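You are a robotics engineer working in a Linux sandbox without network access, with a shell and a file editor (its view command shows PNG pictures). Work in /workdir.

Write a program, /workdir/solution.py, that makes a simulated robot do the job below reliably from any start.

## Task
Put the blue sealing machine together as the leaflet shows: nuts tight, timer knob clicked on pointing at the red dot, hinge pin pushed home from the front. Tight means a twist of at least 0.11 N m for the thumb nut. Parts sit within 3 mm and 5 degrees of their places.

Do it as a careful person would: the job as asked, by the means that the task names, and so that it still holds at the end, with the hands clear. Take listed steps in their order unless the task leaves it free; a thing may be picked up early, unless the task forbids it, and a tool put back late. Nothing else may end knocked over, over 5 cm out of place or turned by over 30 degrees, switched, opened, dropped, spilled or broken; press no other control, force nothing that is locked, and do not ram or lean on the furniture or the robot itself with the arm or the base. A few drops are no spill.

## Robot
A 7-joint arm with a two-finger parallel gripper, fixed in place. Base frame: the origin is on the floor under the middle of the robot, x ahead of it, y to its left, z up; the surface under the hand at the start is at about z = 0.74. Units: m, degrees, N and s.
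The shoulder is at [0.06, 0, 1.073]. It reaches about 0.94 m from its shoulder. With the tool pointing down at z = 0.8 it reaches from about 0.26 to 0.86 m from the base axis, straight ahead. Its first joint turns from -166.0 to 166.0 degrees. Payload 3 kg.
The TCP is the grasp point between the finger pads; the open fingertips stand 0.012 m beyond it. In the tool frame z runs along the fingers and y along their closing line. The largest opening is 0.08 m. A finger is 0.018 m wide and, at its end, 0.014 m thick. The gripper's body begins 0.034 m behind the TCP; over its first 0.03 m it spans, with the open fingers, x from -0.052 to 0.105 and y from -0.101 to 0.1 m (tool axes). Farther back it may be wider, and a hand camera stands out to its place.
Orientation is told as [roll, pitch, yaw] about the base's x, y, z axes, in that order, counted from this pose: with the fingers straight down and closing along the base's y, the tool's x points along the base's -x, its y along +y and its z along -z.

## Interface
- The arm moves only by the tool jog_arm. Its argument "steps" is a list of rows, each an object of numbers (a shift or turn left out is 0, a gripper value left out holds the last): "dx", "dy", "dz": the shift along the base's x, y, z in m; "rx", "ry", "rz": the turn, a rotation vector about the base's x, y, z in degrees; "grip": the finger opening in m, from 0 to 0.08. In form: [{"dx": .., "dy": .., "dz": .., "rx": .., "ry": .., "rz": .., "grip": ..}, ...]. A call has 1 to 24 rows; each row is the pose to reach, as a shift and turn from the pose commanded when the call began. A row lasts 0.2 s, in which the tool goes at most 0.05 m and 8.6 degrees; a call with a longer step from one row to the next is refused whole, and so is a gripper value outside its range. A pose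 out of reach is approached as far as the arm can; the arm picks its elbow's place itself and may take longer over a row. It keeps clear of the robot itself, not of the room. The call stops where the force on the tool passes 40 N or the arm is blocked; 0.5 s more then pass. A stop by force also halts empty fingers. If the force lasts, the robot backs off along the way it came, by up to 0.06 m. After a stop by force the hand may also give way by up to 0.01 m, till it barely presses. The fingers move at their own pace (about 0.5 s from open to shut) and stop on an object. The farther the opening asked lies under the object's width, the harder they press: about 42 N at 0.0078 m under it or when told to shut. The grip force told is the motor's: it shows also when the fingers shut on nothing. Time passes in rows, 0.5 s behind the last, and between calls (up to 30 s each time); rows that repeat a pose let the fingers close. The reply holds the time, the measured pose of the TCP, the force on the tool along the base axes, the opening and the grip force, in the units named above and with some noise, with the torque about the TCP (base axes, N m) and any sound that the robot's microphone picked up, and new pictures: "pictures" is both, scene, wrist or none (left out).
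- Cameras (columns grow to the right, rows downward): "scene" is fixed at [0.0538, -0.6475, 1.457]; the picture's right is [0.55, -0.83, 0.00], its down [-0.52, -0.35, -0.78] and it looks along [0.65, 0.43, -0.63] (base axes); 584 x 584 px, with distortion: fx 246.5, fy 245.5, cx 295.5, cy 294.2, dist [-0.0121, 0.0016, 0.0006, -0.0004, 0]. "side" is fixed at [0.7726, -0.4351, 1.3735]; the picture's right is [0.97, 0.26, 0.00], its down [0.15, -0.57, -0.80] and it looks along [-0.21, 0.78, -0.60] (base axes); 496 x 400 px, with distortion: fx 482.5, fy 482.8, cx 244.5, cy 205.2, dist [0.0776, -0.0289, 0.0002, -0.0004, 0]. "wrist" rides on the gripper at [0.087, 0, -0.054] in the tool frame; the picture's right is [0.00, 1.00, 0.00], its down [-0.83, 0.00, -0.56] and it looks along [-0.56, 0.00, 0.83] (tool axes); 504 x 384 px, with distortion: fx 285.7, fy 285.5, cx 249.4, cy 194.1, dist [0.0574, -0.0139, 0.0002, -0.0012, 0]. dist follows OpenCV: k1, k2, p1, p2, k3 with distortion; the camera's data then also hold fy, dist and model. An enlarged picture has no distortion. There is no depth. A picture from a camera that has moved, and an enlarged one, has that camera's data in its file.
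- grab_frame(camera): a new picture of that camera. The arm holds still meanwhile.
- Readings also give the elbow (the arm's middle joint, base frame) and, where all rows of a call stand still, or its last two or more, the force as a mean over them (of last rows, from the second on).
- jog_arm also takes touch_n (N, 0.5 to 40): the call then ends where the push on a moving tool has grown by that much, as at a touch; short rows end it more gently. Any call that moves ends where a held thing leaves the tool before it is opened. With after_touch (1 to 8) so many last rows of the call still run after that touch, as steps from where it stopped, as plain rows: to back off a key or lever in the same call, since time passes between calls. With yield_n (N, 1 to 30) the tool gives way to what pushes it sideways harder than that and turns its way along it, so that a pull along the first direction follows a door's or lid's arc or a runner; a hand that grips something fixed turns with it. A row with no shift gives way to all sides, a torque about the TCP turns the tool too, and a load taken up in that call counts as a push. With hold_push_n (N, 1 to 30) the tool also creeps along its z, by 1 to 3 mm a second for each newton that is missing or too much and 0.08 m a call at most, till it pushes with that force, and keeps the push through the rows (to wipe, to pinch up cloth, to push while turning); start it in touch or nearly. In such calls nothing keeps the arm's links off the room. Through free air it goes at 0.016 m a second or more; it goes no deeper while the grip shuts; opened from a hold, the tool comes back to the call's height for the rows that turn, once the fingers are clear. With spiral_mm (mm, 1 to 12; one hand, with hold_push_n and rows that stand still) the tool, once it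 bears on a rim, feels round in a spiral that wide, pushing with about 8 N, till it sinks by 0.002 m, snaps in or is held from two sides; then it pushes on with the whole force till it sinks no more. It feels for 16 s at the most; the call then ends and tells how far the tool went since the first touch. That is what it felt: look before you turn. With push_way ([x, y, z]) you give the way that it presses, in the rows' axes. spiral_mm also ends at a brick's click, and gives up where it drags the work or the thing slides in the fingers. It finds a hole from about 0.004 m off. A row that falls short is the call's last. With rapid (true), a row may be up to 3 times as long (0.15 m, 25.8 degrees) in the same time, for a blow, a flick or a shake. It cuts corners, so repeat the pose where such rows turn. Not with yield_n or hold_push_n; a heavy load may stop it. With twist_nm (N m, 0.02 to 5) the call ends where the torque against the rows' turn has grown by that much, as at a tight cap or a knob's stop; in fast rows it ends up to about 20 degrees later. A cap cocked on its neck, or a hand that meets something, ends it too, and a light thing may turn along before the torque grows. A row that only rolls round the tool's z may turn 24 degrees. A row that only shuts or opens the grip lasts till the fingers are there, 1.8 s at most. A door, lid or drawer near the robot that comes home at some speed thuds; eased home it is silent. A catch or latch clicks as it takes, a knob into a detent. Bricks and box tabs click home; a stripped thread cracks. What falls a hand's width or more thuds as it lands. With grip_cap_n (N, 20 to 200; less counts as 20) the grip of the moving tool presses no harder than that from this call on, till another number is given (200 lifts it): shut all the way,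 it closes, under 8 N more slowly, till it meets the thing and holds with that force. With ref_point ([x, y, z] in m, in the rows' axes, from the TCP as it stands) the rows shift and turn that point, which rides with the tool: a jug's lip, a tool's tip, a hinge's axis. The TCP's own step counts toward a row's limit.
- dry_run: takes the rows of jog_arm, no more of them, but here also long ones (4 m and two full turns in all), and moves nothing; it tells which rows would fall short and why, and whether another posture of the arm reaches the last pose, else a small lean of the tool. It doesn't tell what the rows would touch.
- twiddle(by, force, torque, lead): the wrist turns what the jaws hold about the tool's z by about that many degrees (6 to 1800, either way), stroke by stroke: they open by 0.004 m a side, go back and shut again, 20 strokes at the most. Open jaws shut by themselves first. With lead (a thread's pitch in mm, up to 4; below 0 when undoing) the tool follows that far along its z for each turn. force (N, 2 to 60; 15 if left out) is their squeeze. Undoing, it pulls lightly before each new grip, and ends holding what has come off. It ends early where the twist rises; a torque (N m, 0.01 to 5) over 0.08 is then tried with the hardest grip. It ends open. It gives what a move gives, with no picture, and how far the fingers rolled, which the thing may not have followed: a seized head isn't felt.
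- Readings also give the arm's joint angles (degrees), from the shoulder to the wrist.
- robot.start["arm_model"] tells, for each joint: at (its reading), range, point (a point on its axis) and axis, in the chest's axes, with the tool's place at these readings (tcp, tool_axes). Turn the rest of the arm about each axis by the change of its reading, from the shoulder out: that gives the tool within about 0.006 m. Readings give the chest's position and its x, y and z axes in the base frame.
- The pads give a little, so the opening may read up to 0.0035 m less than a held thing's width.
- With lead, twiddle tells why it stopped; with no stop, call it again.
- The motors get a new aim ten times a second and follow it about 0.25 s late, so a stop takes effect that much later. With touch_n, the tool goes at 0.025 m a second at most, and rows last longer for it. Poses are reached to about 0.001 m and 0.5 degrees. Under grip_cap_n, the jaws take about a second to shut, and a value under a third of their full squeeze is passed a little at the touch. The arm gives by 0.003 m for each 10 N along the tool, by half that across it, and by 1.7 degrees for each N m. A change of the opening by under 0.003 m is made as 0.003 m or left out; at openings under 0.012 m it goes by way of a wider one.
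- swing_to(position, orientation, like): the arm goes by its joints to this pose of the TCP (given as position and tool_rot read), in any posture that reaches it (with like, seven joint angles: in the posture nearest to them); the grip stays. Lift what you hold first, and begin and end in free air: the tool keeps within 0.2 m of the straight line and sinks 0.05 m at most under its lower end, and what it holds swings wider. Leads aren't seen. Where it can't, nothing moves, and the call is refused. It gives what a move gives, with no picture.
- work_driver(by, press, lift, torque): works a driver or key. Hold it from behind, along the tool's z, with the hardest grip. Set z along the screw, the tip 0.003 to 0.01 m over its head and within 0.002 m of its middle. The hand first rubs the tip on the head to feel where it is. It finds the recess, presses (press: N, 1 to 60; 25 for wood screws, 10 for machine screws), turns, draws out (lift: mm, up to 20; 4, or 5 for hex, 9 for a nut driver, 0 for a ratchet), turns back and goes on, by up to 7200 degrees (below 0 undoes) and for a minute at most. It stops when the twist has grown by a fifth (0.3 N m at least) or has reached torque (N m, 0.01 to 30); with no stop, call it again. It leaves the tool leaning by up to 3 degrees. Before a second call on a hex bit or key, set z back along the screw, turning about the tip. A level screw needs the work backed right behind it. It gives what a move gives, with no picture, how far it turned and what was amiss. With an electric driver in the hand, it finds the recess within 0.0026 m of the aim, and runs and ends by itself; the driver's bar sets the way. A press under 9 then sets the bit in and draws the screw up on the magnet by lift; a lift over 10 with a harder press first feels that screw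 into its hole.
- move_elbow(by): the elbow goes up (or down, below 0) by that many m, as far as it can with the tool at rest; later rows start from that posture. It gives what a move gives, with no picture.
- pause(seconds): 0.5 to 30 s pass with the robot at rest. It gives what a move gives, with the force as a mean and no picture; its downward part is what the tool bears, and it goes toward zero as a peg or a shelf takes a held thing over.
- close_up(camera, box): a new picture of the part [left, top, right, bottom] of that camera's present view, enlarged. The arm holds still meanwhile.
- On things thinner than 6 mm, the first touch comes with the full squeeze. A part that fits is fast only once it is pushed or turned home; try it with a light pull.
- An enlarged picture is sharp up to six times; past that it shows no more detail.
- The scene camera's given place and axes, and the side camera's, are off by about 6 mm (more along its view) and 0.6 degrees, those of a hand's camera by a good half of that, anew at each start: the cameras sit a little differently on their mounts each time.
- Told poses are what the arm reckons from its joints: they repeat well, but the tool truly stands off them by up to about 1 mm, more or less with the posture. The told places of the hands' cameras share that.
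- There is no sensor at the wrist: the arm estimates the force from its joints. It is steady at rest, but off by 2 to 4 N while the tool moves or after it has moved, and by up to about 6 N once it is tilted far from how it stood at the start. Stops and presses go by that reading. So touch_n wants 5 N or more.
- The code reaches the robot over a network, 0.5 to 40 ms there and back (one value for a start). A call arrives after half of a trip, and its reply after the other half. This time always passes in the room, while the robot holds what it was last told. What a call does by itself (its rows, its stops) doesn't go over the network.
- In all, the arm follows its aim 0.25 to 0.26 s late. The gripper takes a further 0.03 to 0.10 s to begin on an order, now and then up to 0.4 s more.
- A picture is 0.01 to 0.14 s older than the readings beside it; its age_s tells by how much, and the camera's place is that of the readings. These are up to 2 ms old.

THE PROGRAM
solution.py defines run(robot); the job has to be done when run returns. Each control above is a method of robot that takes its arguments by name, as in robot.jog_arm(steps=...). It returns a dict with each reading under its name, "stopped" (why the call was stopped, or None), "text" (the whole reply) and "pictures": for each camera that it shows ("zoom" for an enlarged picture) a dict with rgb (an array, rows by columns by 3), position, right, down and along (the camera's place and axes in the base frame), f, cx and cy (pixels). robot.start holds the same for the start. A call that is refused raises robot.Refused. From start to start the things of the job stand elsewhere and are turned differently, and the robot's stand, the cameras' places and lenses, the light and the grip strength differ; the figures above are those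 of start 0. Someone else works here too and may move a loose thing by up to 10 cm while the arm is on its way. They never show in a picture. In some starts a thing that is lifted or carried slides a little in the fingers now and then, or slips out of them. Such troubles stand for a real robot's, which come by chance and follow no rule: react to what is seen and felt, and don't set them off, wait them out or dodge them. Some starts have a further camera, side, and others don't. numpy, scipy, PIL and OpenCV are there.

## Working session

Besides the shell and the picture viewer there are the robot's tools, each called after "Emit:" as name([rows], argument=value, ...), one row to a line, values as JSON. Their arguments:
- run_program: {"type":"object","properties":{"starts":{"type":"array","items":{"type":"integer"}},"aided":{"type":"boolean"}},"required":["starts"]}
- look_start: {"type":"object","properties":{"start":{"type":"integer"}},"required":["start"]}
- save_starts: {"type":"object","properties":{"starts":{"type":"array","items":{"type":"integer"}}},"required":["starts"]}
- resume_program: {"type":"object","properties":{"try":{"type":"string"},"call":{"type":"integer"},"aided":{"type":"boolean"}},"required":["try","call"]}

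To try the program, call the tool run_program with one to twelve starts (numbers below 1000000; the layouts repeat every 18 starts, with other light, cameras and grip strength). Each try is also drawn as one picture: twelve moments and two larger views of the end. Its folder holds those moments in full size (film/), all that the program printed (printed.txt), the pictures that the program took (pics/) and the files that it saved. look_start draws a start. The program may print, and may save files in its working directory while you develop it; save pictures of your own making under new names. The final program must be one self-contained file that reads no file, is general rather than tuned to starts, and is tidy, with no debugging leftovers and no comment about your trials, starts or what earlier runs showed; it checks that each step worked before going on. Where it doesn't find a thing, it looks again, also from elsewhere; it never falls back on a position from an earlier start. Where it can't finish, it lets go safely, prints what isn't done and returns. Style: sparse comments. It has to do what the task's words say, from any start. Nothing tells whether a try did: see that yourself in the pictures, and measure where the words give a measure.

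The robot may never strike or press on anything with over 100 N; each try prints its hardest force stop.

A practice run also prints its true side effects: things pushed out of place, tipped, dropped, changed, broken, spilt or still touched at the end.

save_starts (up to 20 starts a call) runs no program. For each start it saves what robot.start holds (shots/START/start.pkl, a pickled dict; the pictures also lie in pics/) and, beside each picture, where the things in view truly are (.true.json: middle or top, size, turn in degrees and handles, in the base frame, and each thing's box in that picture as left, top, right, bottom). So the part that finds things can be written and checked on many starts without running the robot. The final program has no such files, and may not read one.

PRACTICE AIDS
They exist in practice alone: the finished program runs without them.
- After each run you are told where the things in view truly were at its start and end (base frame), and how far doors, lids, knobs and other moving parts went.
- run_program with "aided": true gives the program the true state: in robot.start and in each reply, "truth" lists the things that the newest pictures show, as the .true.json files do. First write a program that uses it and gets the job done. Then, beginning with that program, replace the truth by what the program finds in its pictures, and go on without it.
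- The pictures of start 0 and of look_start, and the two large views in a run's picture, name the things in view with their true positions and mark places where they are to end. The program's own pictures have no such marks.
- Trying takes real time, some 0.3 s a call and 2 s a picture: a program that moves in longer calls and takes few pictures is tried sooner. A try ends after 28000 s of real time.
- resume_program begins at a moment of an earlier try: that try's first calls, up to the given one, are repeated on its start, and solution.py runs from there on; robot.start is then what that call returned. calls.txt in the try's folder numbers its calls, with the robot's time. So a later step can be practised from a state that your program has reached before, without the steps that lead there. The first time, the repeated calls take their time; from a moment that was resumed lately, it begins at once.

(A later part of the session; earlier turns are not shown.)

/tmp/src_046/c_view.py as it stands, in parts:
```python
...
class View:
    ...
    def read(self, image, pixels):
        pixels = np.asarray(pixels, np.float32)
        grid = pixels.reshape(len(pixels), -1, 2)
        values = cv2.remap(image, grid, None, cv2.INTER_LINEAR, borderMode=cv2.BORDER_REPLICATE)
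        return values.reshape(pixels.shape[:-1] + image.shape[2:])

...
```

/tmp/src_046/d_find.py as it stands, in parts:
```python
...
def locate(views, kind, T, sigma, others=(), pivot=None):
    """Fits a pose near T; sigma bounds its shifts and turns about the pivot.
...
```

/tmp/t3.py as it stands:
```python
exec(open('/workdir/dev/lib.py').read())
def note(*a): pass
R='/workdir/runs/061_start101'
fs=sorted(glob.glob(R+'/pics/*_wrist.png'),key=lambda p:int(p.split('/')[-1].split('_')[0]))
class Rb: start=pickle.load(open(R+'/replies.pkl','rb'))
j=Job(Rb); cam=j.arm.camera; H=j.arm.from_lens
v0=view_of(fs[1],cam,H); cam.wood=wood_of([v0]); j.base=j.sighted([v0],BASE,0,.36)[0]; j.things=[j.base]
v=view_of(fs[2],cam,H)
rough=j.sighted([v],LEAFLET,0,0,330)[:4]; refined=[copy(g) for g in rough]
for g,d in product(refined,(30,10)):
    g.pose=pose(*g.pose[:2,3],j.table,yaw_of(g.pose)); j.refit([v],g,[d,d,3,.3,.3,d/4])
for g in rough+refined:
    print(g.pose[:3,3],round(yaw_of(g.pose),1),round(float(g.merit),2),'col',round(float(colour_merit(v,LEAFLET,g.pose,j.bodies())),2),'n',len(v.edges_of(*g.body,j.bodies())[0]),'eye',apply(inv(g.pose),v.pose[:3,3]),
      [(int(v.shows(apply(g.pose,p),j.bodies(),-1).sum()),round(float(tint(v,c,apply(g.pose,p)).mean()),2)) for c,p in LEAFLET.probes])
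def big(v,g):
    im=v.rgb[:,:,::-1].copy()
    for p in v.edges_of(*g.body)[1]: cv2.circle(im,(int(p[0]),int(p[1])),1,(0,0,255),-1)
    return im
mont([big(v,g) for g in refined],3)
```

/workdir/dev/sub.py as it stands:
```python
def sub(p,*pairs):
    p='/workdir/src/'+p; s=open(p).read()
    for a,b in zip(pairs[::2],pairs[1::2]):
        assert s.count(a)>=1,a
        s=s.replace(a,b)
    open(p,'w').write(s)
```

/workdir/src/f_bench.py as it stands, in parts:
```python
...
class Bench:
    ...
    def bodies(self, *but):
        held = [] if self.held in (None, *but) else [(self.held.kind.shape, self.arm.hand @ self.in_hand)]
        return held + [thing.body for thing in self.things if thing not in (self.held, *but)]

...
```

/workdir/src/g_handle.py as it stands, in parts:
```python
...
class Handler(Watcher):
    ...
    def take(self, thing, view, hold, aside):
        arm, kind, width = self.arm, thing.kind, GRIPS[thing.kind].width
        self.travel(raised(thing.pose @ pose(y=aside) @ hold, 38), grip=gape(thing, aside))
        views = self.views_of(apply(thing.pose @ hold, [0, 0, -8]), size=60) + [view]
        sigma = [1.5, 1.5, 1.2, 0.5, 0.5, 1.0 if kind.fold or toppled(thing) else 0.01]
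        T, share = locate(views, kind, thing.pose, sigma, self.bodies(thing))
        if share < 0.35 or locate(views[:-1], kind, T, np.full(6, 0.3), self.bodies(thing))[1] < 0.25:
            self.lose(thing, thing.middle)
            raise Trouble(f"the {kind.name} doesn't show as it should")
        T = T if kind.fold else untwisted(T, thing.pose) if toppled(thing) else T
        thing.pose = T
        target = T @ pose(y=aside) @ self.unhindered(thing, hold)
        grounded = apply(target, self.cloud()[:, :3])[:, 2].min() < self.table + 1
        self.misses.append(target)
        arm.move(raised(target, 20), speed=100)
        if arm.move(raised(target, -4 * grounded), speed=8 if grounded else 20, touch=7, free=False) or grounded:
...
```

View /workdir/pics/m.png

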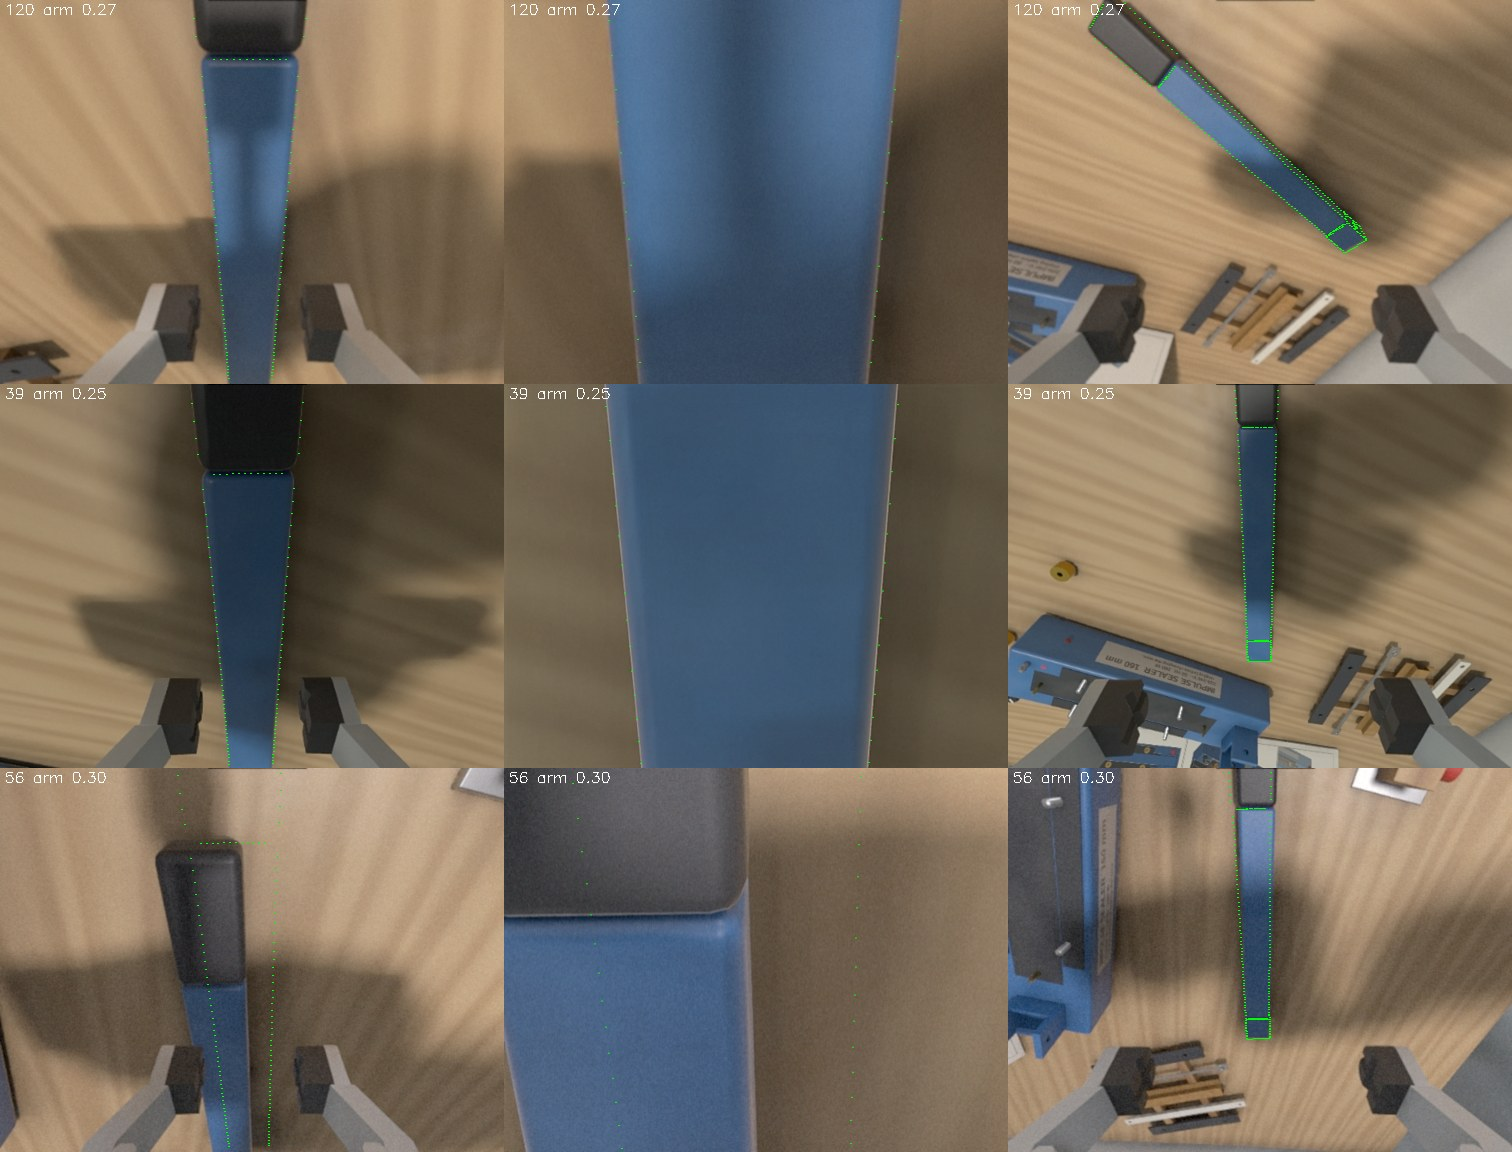

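```bash
cd /workdir && python - <<'P'
exec(open('dev/sub.py').read())
sub('g_handle.py','''        if share < 0.35 or locate(views[:-1], kind, T, np.full(6, 0.3), self.bodies(thing))[1] < 0.25:
''','''        if locate(views[:-1], kind, T, np.full(6, 0.3), self.bodies(thing))[1] < (0.25 if share > 0.35 else 0.6):
''')
P
grep -E "leaflet|calib" runs/044_start109/log.txt | cut -c1-170; head -12 runs/044_start109/calls.txt | cut -c1-80; sed -i 's#061_start101#044_start109#' /tmp/t3.py; sed -i 's#^mont.*#mont([v0.rgb[:,:,::-1],v.rgb[:,:,::-1],np.uint8(255*np.dstack([v.colours["pale"],v.colours["grey"],v.colours["grey"]]))]+[big(v,g) for g in refined],3); print(cam.wood)#' /tmp/t3.py; python /tmp/t3.py
```

```text
[26 t44] calib [-0.36 -4.89 -2.18 -0.05  0.05  0.15] [ 0.85 -0.09 -0.27] 0.89 [0.89, 0.73, 0.92, 0.86, 0.9, 0.89, 0.77] <795.8 78.4 799.6|r0.0 p-0.0 y-87.9>
1 3.6 s jog_arm
2 3.6 s grab_frame
3 7.5 s jog_arm
4 7.5 s grab_frame
5 10.4 s jog_arm
6 10.4 s grab_frame
7 14.2 s jog_arm
8 14.2 s grab_frame
9 17.4 s jog_arm
10 17.4 s grab_frame
11 19.8 s jog_arm
12 19.8 s grab_frame
[1106.53  159.21  736.73] 137.9 0.33 col 0.67 n 88 eye [432.03 538.82 350.84] [(6, 0.83), (6, 0.64), (1, 0.82), (9, 1.0), (9, 1.0)]
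[1083.91  -23.6   737.24] 48.3 0.31 col 0.58 n 85 eye [-383.72  540.75  350.5 ] [(6, 0.83), (6, 0.62), (2, 1.0), (9, 0.94), (9, 0.93)]
[1117.17  153.24  740.07] 131.5 0.31 col 0.62 n 88 eye [381.06 587.69 347.15] [(6, 1.0), (6, 0.5), (2, 0.66), (9, 0.94), (9, 0.82)]
[1063.26   -3.95  739.97] 53.1 0.73 col 0.76 n 85 eye [-340.95  542.59  347.38] [(6, 1.0), (6, 0.5), (2, 0.0), (9, 1.0), (9, 0.95)]
[0.2  0.35 4.82]
```

View /workdir/pics/m.png

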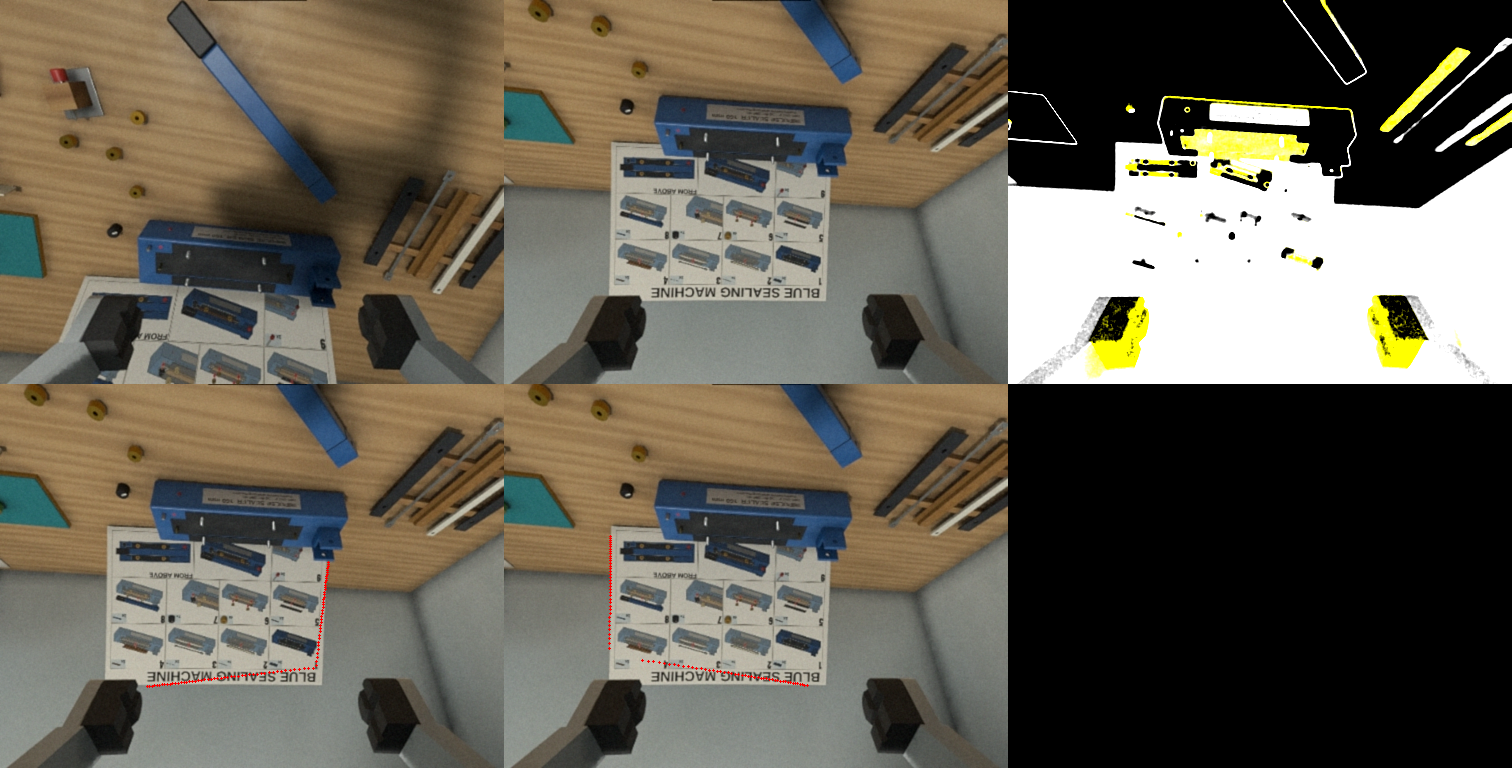

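```bash
cd /workdir && wc -l src/*.py && cat /tmp/t3.py && cat /tmp/t4.py && grep -n "def " src/d_find.py
```

```text
   221 src/a_geom.py
   238 src/b_parts.py
   146 src/c_view.py
   203 src/d_find.py
   185 src/e_arm.py
   232 src/f_bench.py
   542 src/g_handle.py
   357 src/h_job.py
  2124 total
exec(open('/workdir/dev/lib.py').read())
def note(*a): pass
R='/workdir/runs/044_start109'
fs=sorted(glob.glob(R+'/pics/*_wrist.png'),key=lambda p:int(p.split('/')[-1].split('_')[0]))
class Rb: start=pickle.load(open(R+'/replies.pkl','rb'))
j=Job(Rb); cam=j.arm.camera; H=j.arm.from_lens
v0=view_of(fs[1],cam,H); cam.wood=wood_of([v0]); j.base=j.sighted([v0],BASE,0,.36)[0]; j.things=[j.base]
v=view_of(fs[2],cam,H)
rough=j.sighted([v],LEAFLET,0,0,330)[:4]; refined=[copy(g) for g in rough]
for g,d in product(refined,(30,10)):
    g.pose=pose(*g.pose[:2,3],j.table,yaw_of(g.pose)); j.refit([v],g,[d,d,3,.3,.3,d/4])
for g in rough+refined:
    print(g.pose[:3,3],round(yaw_of(g.pose),1),round(float(g.merit),2),'col',round(float(colour_merit(v,LEAFLET,g.pose,j.bodies())),2),'n',len(v.edges_of(*g.body,j.bodies())[0]),'eye',apply(inv(g.pose),v.pose[:3,3]),
      [(int(v.shows(apply(g.pose,p),j.bodies(),-1).sum()),round(float(tint(v,c,apply(g.pose,p)).mean()),2)) for c,p in LEAFLET.probes])
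def big(v,g):
    im=v.rgb[:,:,::-1].copy()
    for p in v.edges_of(*g.body)[1]: cv2.circle(im,(int(p[0]),int(p[1])),1,(0,0,255),-1)
    return im
mont([v0.rgb[:,:,::-1],v.rgb[:,:,::-1],np.uint8(255*np.dstack([v.colours["pale"],v.colours["grey"],v.colours["grey"]]))]+[big(v,g) for g in refined],3); print(cam.wood)
import os; os.environ['OMP_NUM_THREADS']=os.environ['OPENBLAS_NUM_THREADS']='1'
exec(open('/workdir/dev/lib.py').read()); cv2.setNumThreads(1)
def note(*a): pass
def one(R):
    fs=sorted(glob.glob(R+'/pics/*_wrist.png'),key=lambda p:int(p.split('/')[-1].split('_')[0]))
    class Rb: start=pickle.load(open((R if os.path.exists(R+'/replies.pkl') else '/workdir/runs/061_start101')+'/replies.pkl','rb'))
    j=Job(Rb); cam=j.arm.camera; H=j.arm.from_lens
    it=iter(fs[1:]); j.lookout=lambda *a:view_of(next(it),cam,H)
    j.base=j.find_base(); j.things=[j.base]; v=j.lookout()
    rough=j.sighted([v],LEAFLET,0,0,330); n=len(rough)
    rough=[g for g in rough if unit(apply(inv(g.pose),v.pose[:3,3])[:2])[1]<-0.4][:4]; refined=[copy(g) for g in rough]
    for g,d in product(refined,(30,10)):
        g.pose=pose(*g.pose[:2,3],j.table,yaw_of(g.pose)); j.refit([v],g,[d,d,3,.3,.3,d/4])
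    s=int(R.split('start')[1])
    return '%02d %s '%(s%18,R[-12:])+' | '.join('%.0f %.0f y%.0f m%.2f f%.2f'%(*g.pose[:2,3],yaw_of(g.pose),g.merit,unit(apply(inv(g.pose),v.pose[:3,3])[:2])[1]) for g in distinct(rough+refined)[:2])
from multiprocessing import Pool
with Pool(os.cpu_count()) as p: print('\n'.join(sorted(p.map(one,glob.glob('/workdir/runs/04[456]_*')+glob.glob('/workdir/runs/061_*')))))
5:def hues(rgb):
10:def wood_of(views):
18:def ramp(value, low, high):
22:def colour_maps(rgb, wood, blot):
41:def pick_pixels(image, pixels, *layer):
47:def tint(view, colour, points):
55:def colour_merit(view, kind, T, others=()):
68:def spot(view, kind, lie, around, radius, others, count):
99:def scan(views, shape, place, sigma, others=()):
119:def locate(views, kind, T, sigma, others=(), pivot=None):
127:    def place(x):
141:def sharpest(views, face, radius):
148:def bored(views, T, *tops):
158:def pointed(views, T):
166:    def light(yaw):
178:def detect(view, kind, lies, around, radius, others=(), count=5):
192:def squared(kind, T):
198:def distinct(things):
```

```bash
cd /workdir && cat src/d_find.py && cat src/f_bench.py
```

```text
# ---------------------------------------------------------------- finding things

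def hues(rgb):
    level = np.log(cv2.GaussianBlur(np.asarray(rgb, np.float32), (0, 0), 0.6) + 4)
    return np.dstack([level[..., 0] - level[..., 1], level[..., 1] - level[..., 2], level[..., 1]])


def wood_of(views):
    """The table's colour, against which all others are judged."""
    pixels = np.vstack([hues(view.rgb).reshape(-1, 3)[::7] for view in views])
    wood = pixels[(pixels[:, 0] > 0.08) & (pixels[:, 1] > 0.18)]
    wood = wood if len(wood) else pixels
    return np.r_[np.median(wood[:, :2], axis=0), np.percentile(wood[:, 2], 75)]


def ramp(value, low, high):
    return np.clip((value - low) / (high - low), 0, 1)


def colour_maps(rgb, wood, blot):
    """Black is whatever is much darker than all round it and less than `blot` pixels wide."""
    warm, yellow, light = np.moveaxis(hues(rgb) - np.float32(wood), 2, 0)
    around = cv2.morphologyEx(light, cv2.MORPH_CLOSE, np.ones((blot, blot)))
    grey = ramp(warm + yellow, -0.18, -0.34) * ramp(warm + yellow, -1.05, -0.85) * ramp(warm, 0.2, 0.05)
    blue = ramp(warm + yellow, -0.85, -1.05) * ramp(yellow, -0.45, -0.55)
    dull = ramp(np.maximum(warm, yellow), 0.2, 0.08) * (1 - blue)
    return {
        "blue": blue,
        "grey": grey,
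        "pale": grey * ramp(light, -1.1, -0.7),
        "dark": grey * ramp(light, -0.2, -0.55),
        "black": ramp(around - light, 0.3, 0.65) * ramp(light, -0.45, -0.75) * dull,
        "tan": ramp(cv2.blur(warm + yellow, (3, 3)), 0.06, 0.17) * ramp(yellow, 0.6, 0.4),
        "brass": ramp(yellow, 0.2, 0.4) * ramp(warm, -0.3, -0.2) * ramp(yellow - warm, 0.15, 0.3),
        "red": ramp(warm - yellow, 0.3, 0.5) * ramp(warm, 0.2, 0.4),
    }


def pick_pixels(image, pixels, *layer):
    height, width = image.shape[-2:]
    rows, columns = (pixels[..., 1] + 0.5).clip(0, height - 1), (pixels[..., 0] + 0.5).clip(0, width - 1)
    return image[(*layer, rows.astype(int), columns.astype(int))]


def tint(view, colour, points):
    """How well the picture shows a colour at these points: 0.5 where it can't tell."""
    pixels = view.project(points)
    value = pick_pixels(view.colours[colour.lstrip("-")], pixels)
    known = view.inside(pixels, 1) & pick_pixels(view.clear, pixels)
    return np.where(known, 1 - value if colour[0] == "-" else value, 0.5)


def colour_merit(view, kind, T, others=()):
    merit, eye = 1.0, view.pose[:3, 3]
    for colour, local in kind.probes:
        points = apply(T, local)
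        seen = view.shows(points, others, -1)
        if kind is HOLDER:
            seen &= ~kind.shape.hides(T, eye, points, -1)
        elif colour[0] == "-":
            seen &= ~kind.shape.hides(T, eye, points + 60 * unit(points - eye), 1)
        merit *= tint(view, colour, points[seen]).mean() if seen.any() else 0.8 if colour[0] == "-" else 0.25
    return merit


def spot(view, kind, lie, around, radius, others, count):
    """Poses near a point, resting as `lie`, whose colours agree best with the picture."""
    colour, anchor, extent = kind.seed
    anchor = apply(lie, anchor)
    grid = np.mgrid[-radius:radius:kind.grain[0], -radius:radius:kind.grain[0]].reshape(2, -1).T
    grid = grid[np.hypot(*grid.T) <= radius] + around[:2]
    seeds = np.c_[grid, np.full(len(grid), anchor[2])]
    seeds = seeds[tint(view, colour, seeds) > 0.5]
    if extent:
        seeds = seeds[tint(view, colour, seeds[:, None] + ring(extent, 0, 12)).mean(1) < 0.62]
    seeds = seeds[view.shows(seeds, others, -2)]
    yaws = np.arange(0, 360 if 5 < tilt_of(lie) < 175 else kind.fold or 1, kind.grain[1])
    turns = Rotation.from_euler("z", yaws[:, None], degrees=True).as_matrix()
    at, turn = (index.ravel() for index in np.indices((len(seeds), len(yaws))))
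    merit = np.ones(len(at))
    for colour, local in kind.probes:
        offsets = (apply(lie, local) - anchor) @ turns.transpose(0, 2, 1)
        merit *= np.concatenate([tint(view, colour, seeds[a, None] + offsets[t]).mean(1)
                                 for a, t in zip(*(np.array_split(i, len(at) // 20000 + 1) for i in (at, turn)))])
        keep = np.argsort(-merit, kind="stable")[:max(3000, len(merit) // 6)]
        keep = keep[merit[keep] > 0.08]
        at, turn, merit = at[keep], turn[keep], merit[keep]
    found = []
    while len(at) and len(found) < count * (3 if len(yaws) > 1 and not kind.fold else 1):
        found.append(pose(*seeds[at[0]], yaws[turn[0]]) @ pose(*-anchor) @ lie)
        apart = np.abs(wrap((yaws[turn] - yaws[turn[0]]) * 360 / (kind.fold or 360)))
        keep = (np.linalg.norm(seeds[at] - seeds[at[0]], axis=1) > 10 + kind.size / 20) | (apart > 30)
        at, turn = at[keep], turn[keep]
    return found


def scan(views, shape, place, sigma, others=()):
    """The parameters of place(), within a few sigma, that lay most of a shape's edges on the pictures'."""
    best, sights = np.zeros((1, len(sigma))), []
    for view in views:
        local, pixels, normals, scale = view.edges_of(shape, place(best[0]), others)
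        if len(local) >= 8:
            J = np.stack([view.project(apply(place(0.1 * e), local)) - pixels for e in np.eye(len(sigma))]) / 0.1
            facing = np.round(np.arctan2(normals[:, 1], normals[:, 0]) * 8 / np.pi).astype(int) % 8
            sights.append((view, pixels, J, facing, 0.2 * max(sigma[:2]) * np.median(scale)))
    random = np.random.default_rng(0)
    for spread in (1.0, 0.5, 0.25, 0.1) if sights else ():
        tries = best[:, None] + random.normal(size=(len(best), 3000 // len(best), len(sigma))) * sigma * spread
        tries, merit = np.vstack([best, *tries]), 0
        for view, pixels, J, facing, blur in sights:
            maps = np.stack([cv2.GaussianBlur(layer, (0, 0), max(0.6, spread * blur)) for layer in view.edges])
            merit += pick_pixels(maps, pixels + np.tensordot(tries, J, 1), facing).sum(1)
        best = tries[np.argsort(-merit * (1 - 0.006 * ((tries / sigma) ** 2).sum(1)))[:24]]
    return best[0]


def locate(views, kind, T, sigma, others=(), pivot=None):
    """Fits a pose near T; sigma bounds its shifts and turns about the pivot.

    Returns the pose and the share of the edges in view that were found.
    """
    pivot = pose(*apply(T, kind.middle), yaw_of(T)) if pivot is None else pivot
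    held, sigma = inv(pivot) @ T, np.asarray(sigma, float)

    def place(x):
        return pivot @ nudge(x) @ held

    apart = views[:1] + [view for view in views[1:2] if gap(view.told, views[0].told)[0] > 10]
    start = scan(views if kind.size < 80 else apart, kind.shape, place, sigma, others)
    x, share, count = adjust(lambda x: [(view, kind.shape, place(x), others) for view in views],
                             sigma, (1.5, 0.8, 0.5), start)
    shown = [sum(len(view.edges_of(kind.shape, P, others)[0]) for view in views) for P in (T, place(x))]
    share *= min(1.0, 1.3 * shown[1] / max(shown[0], 1))
    T = place(x)
    T, likeness = pointed(views, T) if kind is KNOB else (T, bored(views, T, pose(z=15)) if kind is NUT else 1.0)
    return T, share * likeness * min(1.0, count / 25)


def sharpest(views, face, radius):
    """The view that best shows a round face, if any does."""
    views = [view for view in views if view.shows(apply(face, ring(radius, 0)), margin=-1).all()
             and unit(apply(inv(face), view.pose[:3, 3]))[2] > 0.25]
    return max(views, key=lambda view: view.focal[0] / gap(view.pose, face)[0], default=None)


def bored(views, T, *tops):
    """How well a dark bore shows where it should."""
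    for face in [T @ top for top in tops] + [T @ pose(roll=180)]:
        view = sharpest(views, face, 4)
        if view:
            inner, outer = (view.read(view.tone, view.project(apply(face, ring(r, 0, 16)))).mean(1) for r in (1.9, 4.3))
            return 0.55 + 0.45 * ramp(np.mean(outer > inner + 0.06), 0.6, 0.95)
    return 0.8


def pointed(views, T):
    """The knob's pose, turned to match the bright bar on its top, and how well that bar shows."""
    view = sharpest(views, T @ pose(z=17), 8)
    if not view:
        return T, 0.95 * bored(views, T)
    xs, ys = np.linspace(-6.4, -1.6, 13), np.linspace(-3, 3, 61)
    patch = np.array([[(x, y, 17.2) for y in ys] for x in xs])

    def light(yaw):
        return np.exp(view.read(view.tone, view.project(apply(T @ pose(yaw=yaw), patch)))).mean(2)

    yaw = max(range(0, 360, 5), key=lambda yaw: np.sort(light(yaw)[:, 20:41].mean(1))[:9].mean())
    for _ in range(3):
        shown = light(yaw)
        dark, bright = np.percentile(shown, (25, 90))
        bar = ramp(shown, (2 * dark + bright) / 3, bright + 1) + 1e-6
        yaw += np.degrees(np.arctan(np.polyfit(xs, bar @ ys / bar.sum(1), 1)[0]))
    return T @ pose(yaw=yaw), 0.4 + 0.6 * ramp(shown.max(1).min() / dark, 1.15, 1.5)


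def detect(view, kind, lies, around, radius, others=(), count=5):
    """Things of a kind that rest near a point in one of these ways, the likeliest first."""
    things = []
    for lie in lies:
        for T in spot(view, kind, lie, around, radius, others, count):
            turn = 0.8 * kind.grain[1] if kind.fold or tilt_of(lie) % 180 else 0.01
            doubt = view.camera.doubt
            sigma = [doubt + kind.size / 60, doubt + kind.size / 150, doubt, doubt / 12, doubt / 12, turn]
            T, share = locate([view], kind, T, sigma, others)
            in_view = view.shows(apply(T, kind.shape.points), others).mean()
            things.append(Thing(kind, T, share * np.sqrt(colour_merit(view, kind, T, others) * min(1, in_view + 0.3))))
    return distinct(things)


def squared(kind, T):
    """The most nearly upright of the poses that look the same."""
    rolls = [-roll_of(T)] if kind is PIN else [0, 180] if kind in (BAR, PLATE) else [0]
    return min((kind.rolled(T, roll) for roll in rolls), key=tilt_of)


def distinct(things):
    kept = []
    for thing in sorted(things, key=lambda t: -t.merit):
        if all(np.linalg.norm(thing.middle - other.middle) > 14 + thing.kind.size / 12 for other in kept):
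            kept.append(thing)
    return kept


# ---------------------------------------------------------------- the work place

class Bench:
    """Keeps track of where things are, and takes the hand safely among them."""

    CARRY = 135.0
    CLUTTER = 32.0

    def __init__(self, robot):
        self.arm = Arm(robot)
        self.table = TABLE
        self.things, self.base = [], None
        self.walls, self.caution = [], 0.0
        self.held, self.in_hand = None, None
        self.cells = np.dstack(np.meshgrid(*[np.arange(-1100, 1100, 5.0)] * 2))
        self.bare = np.zeros(self.cells.shape[:2], np.uint8)

    def all_of(self, kind):
        return [thing for thing in self.things if thing.kind is kind]

    def bodies(self, *but):
        held = [] if self.held in (None, *but) else [(self.held.kind.shape, self.arm.hand @ self.in_hand)]
        return held + [thing.body for thing in self.things if thing not in (self.held, *but)]

    def note_bare_table(self, view):
        warm, yellow, light = np.moveaxis(hues(view.rgb) - np.float32(view.camera.wood), 2, 0)
        rough = cv2.morphologyEx(light, cv2.MORPH_GRADIENT, np.ones((3, 3))) > 0.3
        wood = (np.abs(cv2.blur(warm, (3, 3))) + np.abs(cv2.blur(yellow, (3, 3))) < 0.17) & ~rough & view.clear
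        points = np.dstack([self.cells, np.full(self.bare.shape, self.table)])
        pixels = view.project(points)
        near = np.linalg.norm(points - view.pose[:3, 3], axis=2) < 700
        bare = pick_pixels(wood, pixels) & view.inside(pixels) & near
        self.bare |= cv2.erode(cv2.medianBlur(np.uint8(bare), 3), np.ones((5, 5)))

    def is_bare(self, points):
        return pick_pixels(self.bare, (points[..., :2] - self.cells[0, 0]) / 5) > 0

    def walls_in(self, views):
        """Straight borders of the table that face the robot, each as an outward normal and an offset."""
        points = np.c_[self.cells.reshape(-1, 2), np.full(self.bare.size, self.table)]
        votes = np.zeros(len(points))
        for view in views:
            seen = np.linalg.norm(points - view.pose[:3, 3], axis=1) < 900
            seen[seen] = view.shows(points[seen], self.bodies(), 4)
            votes[seen] += tint(view, "grey", points[seen]) - 0.4
        points, grey = points[votes != 0, :2] - self.arm.shoulder[:2], votes[votes != 0] > 0
        walls = []
        while len(walls) < 3:
            lines = []
            for normal in ring(1, 0, 720)[:, :2]:
                distance = (points @ normal).clip(0, 1499).astype(int)
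                beyond = [np.bincount(distance[side], minlength=1500)[::-1].cumsum()[::-1] for side in (grey, ~grey)]
                merit = (beyond[0][:-80] - beyond[0][80:] - 3 * beyond[1][:-80])[250:]
                lines.append((merit.max(), normal, 250 + merit.argmax()))
            merit, normal, distance = max(lines, key=lambda line: line[0])
            note('wall',merit,normal,distance+normal@self.arm.shoulder[:2])
            if merit < 450:
                break
            walls.append((normal, distance + normal @ self.arm.shoulder[:2]))
            points, grey = (a[points @ normal < distance - 5] for a in (points, grey))
        return walls

    def room(self, T, cloud, but=()):
        """The least clearance of a cloud of points, carried at T, from the walls, the table and all on it."""
        points, bulky = apply(T, cloud[:, :3]), cloud[:, 3] > 3
        need = cloud[:, 3] + self.caution * bulky
        least = (points[:, 2] - self.table - self.CLUTTER * (bulky & ~self.is_bare(points)) - need).min()
        for normal, offset in self.walls:
            least = min(least, (offset - points[:, :2] @ normal - need).min())
        for thing in self.things:
            near = np.linalg.norm(points - thing.middle, axis=1) < 0.7 * thing.kind.size + 30
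            if thing in (self.held, *but) or not near.any():
                continue
            local = apply(inv(thing.pose), points[near])
            for normals, offsets in thing.kind.shape.solids:
                upper = normals @ thing.pose[2, :3] > -0.3
                least = min(least, ((local @ normals[upper].T - offsets[upper]).max(1) - need[near]).min())
        return least

    def within_reach(self, T, slack=8):
        return self.arm.slack(T) > slack and -100 < self.arm.twist(T) < 190 and self.radius(T) > 260

    def radius(self, T):
        return float(np.linalg.norm(T[:2, 3] - self.arm.shoulder[:2]))

    def drawn_in(self, T, by):
        return pose(*(by * unit(self.arm.shoulder[:2] - T[:2, 3]))) @ T

    def cloud(self):
        cloud = hand_skin(round(self.arm.opening))
        if self.held is None:
            return cloud
        points = apply(self.in_hand, self.held.kind.shape.points[::3])
        return np.vstack([cloud, np.c_[points, np.full(len(points), 3.0)]])

    def aloft(self, T):
        """The pose above T, drawn in if need be, in which the hand clears everything but the leaflet."""
        lowest = apply(T, self.cloud()[:, :3])[:, 2].min()
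        T = raised(T, max(0.0, self.table + self.CARRY - 15 - lowest))
        while self.arm.slack(T) < 6:
            T = self.drawn_in(T, 2)
        return T

    def travel(self, T, grip=None):
        """Rises, goes over to T round the leaflet and comes down to it."""
        arm, cloud = self.arm, self.cloud()
        up, over = self.aloft(arm.goal), self.aloft(T)
        for inward in (0, 50, 100, 170, 250):
            way = [up] + [self.drawn_in(P, min(inward, self.radius(P) - 330)) for P in (up, over) if inward] + [over]
            poses = [P for A, B in zip(way, way[1:]) for P in arm.between(A, B, 100)]
            if min(self.room(P, cloud) for P in poses) > min(3, self.room(up, cloud), self.room(over, cloud)) - 2:
                break
        way = [B for A, B in zip(way, way[1:] + [T]) if max(gap(A, B)) > 0.01]
        arm.move(up, *way or [T], speed=170, grip=grip, dwell=1)

    # ------------------------------------------------------------ looking

    def freed(self, T):
        while self.radius(T) > 300 and (self.arm.slack(T) < 15 or self.room(T, hand_skin(80)) < 5):
            T = self.drawn_in(T, 8)
        return T

    def lookout(self, bearing, pitch=10, radius=540):
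        T = pose(*self.arm.shoulder[:2], self.table + 340, bearing) @ pose(radius, pitch=pitch)
        self.travel(self.freed(T), grip=None if self.held else 80)
        return self.arm.look()

    def viewpoint(self, point, height, yaw):
        """A free pose near the one that shows a point from this height, the camera facing along yaw."""
        T = pose(point[0], point[1], point[2] + height, yaw) @ pose(87 - 0.5 * (height + 54))
        T[2, 3] = max(T[2, 3], self.table + self.CARRY)
        return self.freed(T)

    def sighted(self, views, kind, level, least, radius=420):
        things, lies = [], [raised(kind.lies[0], self.table + level)]
        for view in views:
            eye = view.pose
            ahead = eye[:3, 3] + eye[:3, 2] * min((self.table - eye[2, 3]) / eye[2, 2], 560)
            others = self.bodies(*self.all_of(kind))
            things += detect(view, kind, lies, ahead, radius, others, 7)
        return [thing for thing in distinct(things) if thing.merit > least]

    def refit(self, views, thing, sigma):
        others = self.bodies(thing)
        thing.pose, share = locate(views, thing.kind, thing.pose, sigma, others)
        thing.merit = share * np.sqrt(np.mean([colour_merit(view, thing.kind, thing.pose, others) for view in views]))

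    def blue_bearing(self):
        view = View(self.arm.robot.start["pictures"]["scene"], Camera())
        points = np.c_[self.cells.reshape(-1, 2), np.full(self.bare.size, self.table + 40)]
        points = points[(np.abs(np.hypot(*points[:, :2].T) - 650) < 300) & (points[:, 0] > 0)]
        points = points[tint(view, "blue", points) > 0.8]
        return float(np.median([self.arm.bearing(p) for p in points])) if len(points) > 30 else 0.0

    def find_base(self):
        first = self.blue_bearing()
        for turn in (0, -15, 15, -35, 35, -55, 55):
            view = self.lookout(np.clip(first + turn, -100, 100))
            self.arm.camera.wood = wood_of([view])
            found = self.sighted([view], BASE, 0, 0.36)
            if found:
                return found[0]
            self.walls += self.walls_in([view])
        raise Trouble("the base is nowhere to be seen")

    def find_leaflet(self, bearing):
        for turn in (0, 20, -20):
            view = self.lookout(bearing + turn, -28, 470)
            rough = self.sighted([view], LEAFLET, 0, 0, 330)
            rough = [guess for guess in rough if unit(apply(inv(guess.pose), view.pose[:3, 3])[:2])[1] < -0.4][:4]
            refined = [copy(guess) for guess in rough]
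            for guess, doubt in product(refined, (30, 10)):
                guess.pose = pose(*guess.pose[:2, 3], self.table, yaw_of(guess.pose))
                self.refit([view], guess, [doubt, doubt, 3, 0.3, 0.3, doubt / 4])
            self.things += [guess for guess in distinct(rough + refined)[:1] if guess.merit > 0.3]
            if self.all_of(LEAFLET):
                break
        return view

    def calibrate(self, distant):
        """Learns how the camera sits on the hand from the base, seen from several sides, and the fingers."""
        arm, base, camera, views = self.arm, self.base, self.arm.camera, []
        for twist, height in ((170, 150), (85, 110), (-80, 150), (0, 100)):
            self.travel(self.viewpoint(base.middle, height, arm.bearing(base.middle) + twist))
            views.append(arm.look())
        fits = [(view, *locate([view], BASE, base.pose, [6, 6, 4, 0.6, 0.6, 0.8])) for view in views + distant]
        marks = [(view, *view.edges_of(BASE.shape, T)[:2]) for view, T, share in fits if share > 0.6]
        if len(marks) < 3:
            raise Trouble("the base can't be measured")
        views += [arm.zoom(views[-1], apply(arm.hand, [-9, side * (arm.opening / 2 + 7), 0]), 45) for side in (-1, 1)]
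        of_fingers, edges = [copy(view) for view in views], finger_edges(arm.opening)
        for view in of_fingers:
            view.fingers = []
        first = pose(*base.pose[:2, 3], self.table + BED, yaw_of(base.pose))
        sigma = np.array([4, 4, 7, 0.5, 0.5, 0.5, 10, 10, 1.5, 0.08, 0.08, 2, 0.7, 0.7, 0.7])

        def sights(x, fingers=True):
            camera.mount, base.pose = x[:6], first @ nudge(x[6:12])
            return ([(view, *base.body, ()) for view, _, _ in marks]
                    + [(view, edges, view.hand @ pose(*x[12:]), ()) for view in of_fingers if fingers])

        def misses(x):
            sights(x, False)
            return np.concatenate([x / sigma] + [(view.project(apply(base.pose, local)) - pixels).ravel() / 4
                                                 for view, local, pixels in marks])

        # Raising base and camera together changes little, so the fit is begun at several heights.
        rough, upward = least_squares(misses, 0 * sigma).x, np.r_[views[0].told[2, :3], np.eye(12)[5]]
        x = max((adjust(sights, sigma, (2.2, 2.0, 1.5, 1.0, 0.6, 0.5), rough + rise * upward)
                 for rise in (-3, -1.5, 0, 1.5, 3)), key=lambda fit: fit[1])[0]
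        sights(x)
        camera.doubt, arm.pads, self.table = 1.5, arm.pads + x[12:], base.pose[2, 3] - BED
        note('calib',camera.mount,arm.pads,[round(f[2],2) for f in fits],base.pose)

    def survey(self):
        self.things = []
        self.base = self.find_base()
        self.things.append(self.base)
        bearing = self.arm.bearing(self.base.middle)
        ahead = self.find_leaflet(bearing)
        views = [self.lookout(bearing + turn) for turn in (-25, 0, 25)]
        self.arm.camera.wood = wood_of(views)
        self.calibrate(views)
        for leaflet in self.all_of(LEAFLET):
            self.refit([ahead], leaflet, [8, 8, 2, 0.1, 0.1, 1.5])
        self.walls = self.walls_in(views + [ahead])
        for view in views:
            self.note_bare_table(view)
        for kind, level, number in STOCK:
            self.things += self.sighted(views, kind, level, 0.35)[:number]
```

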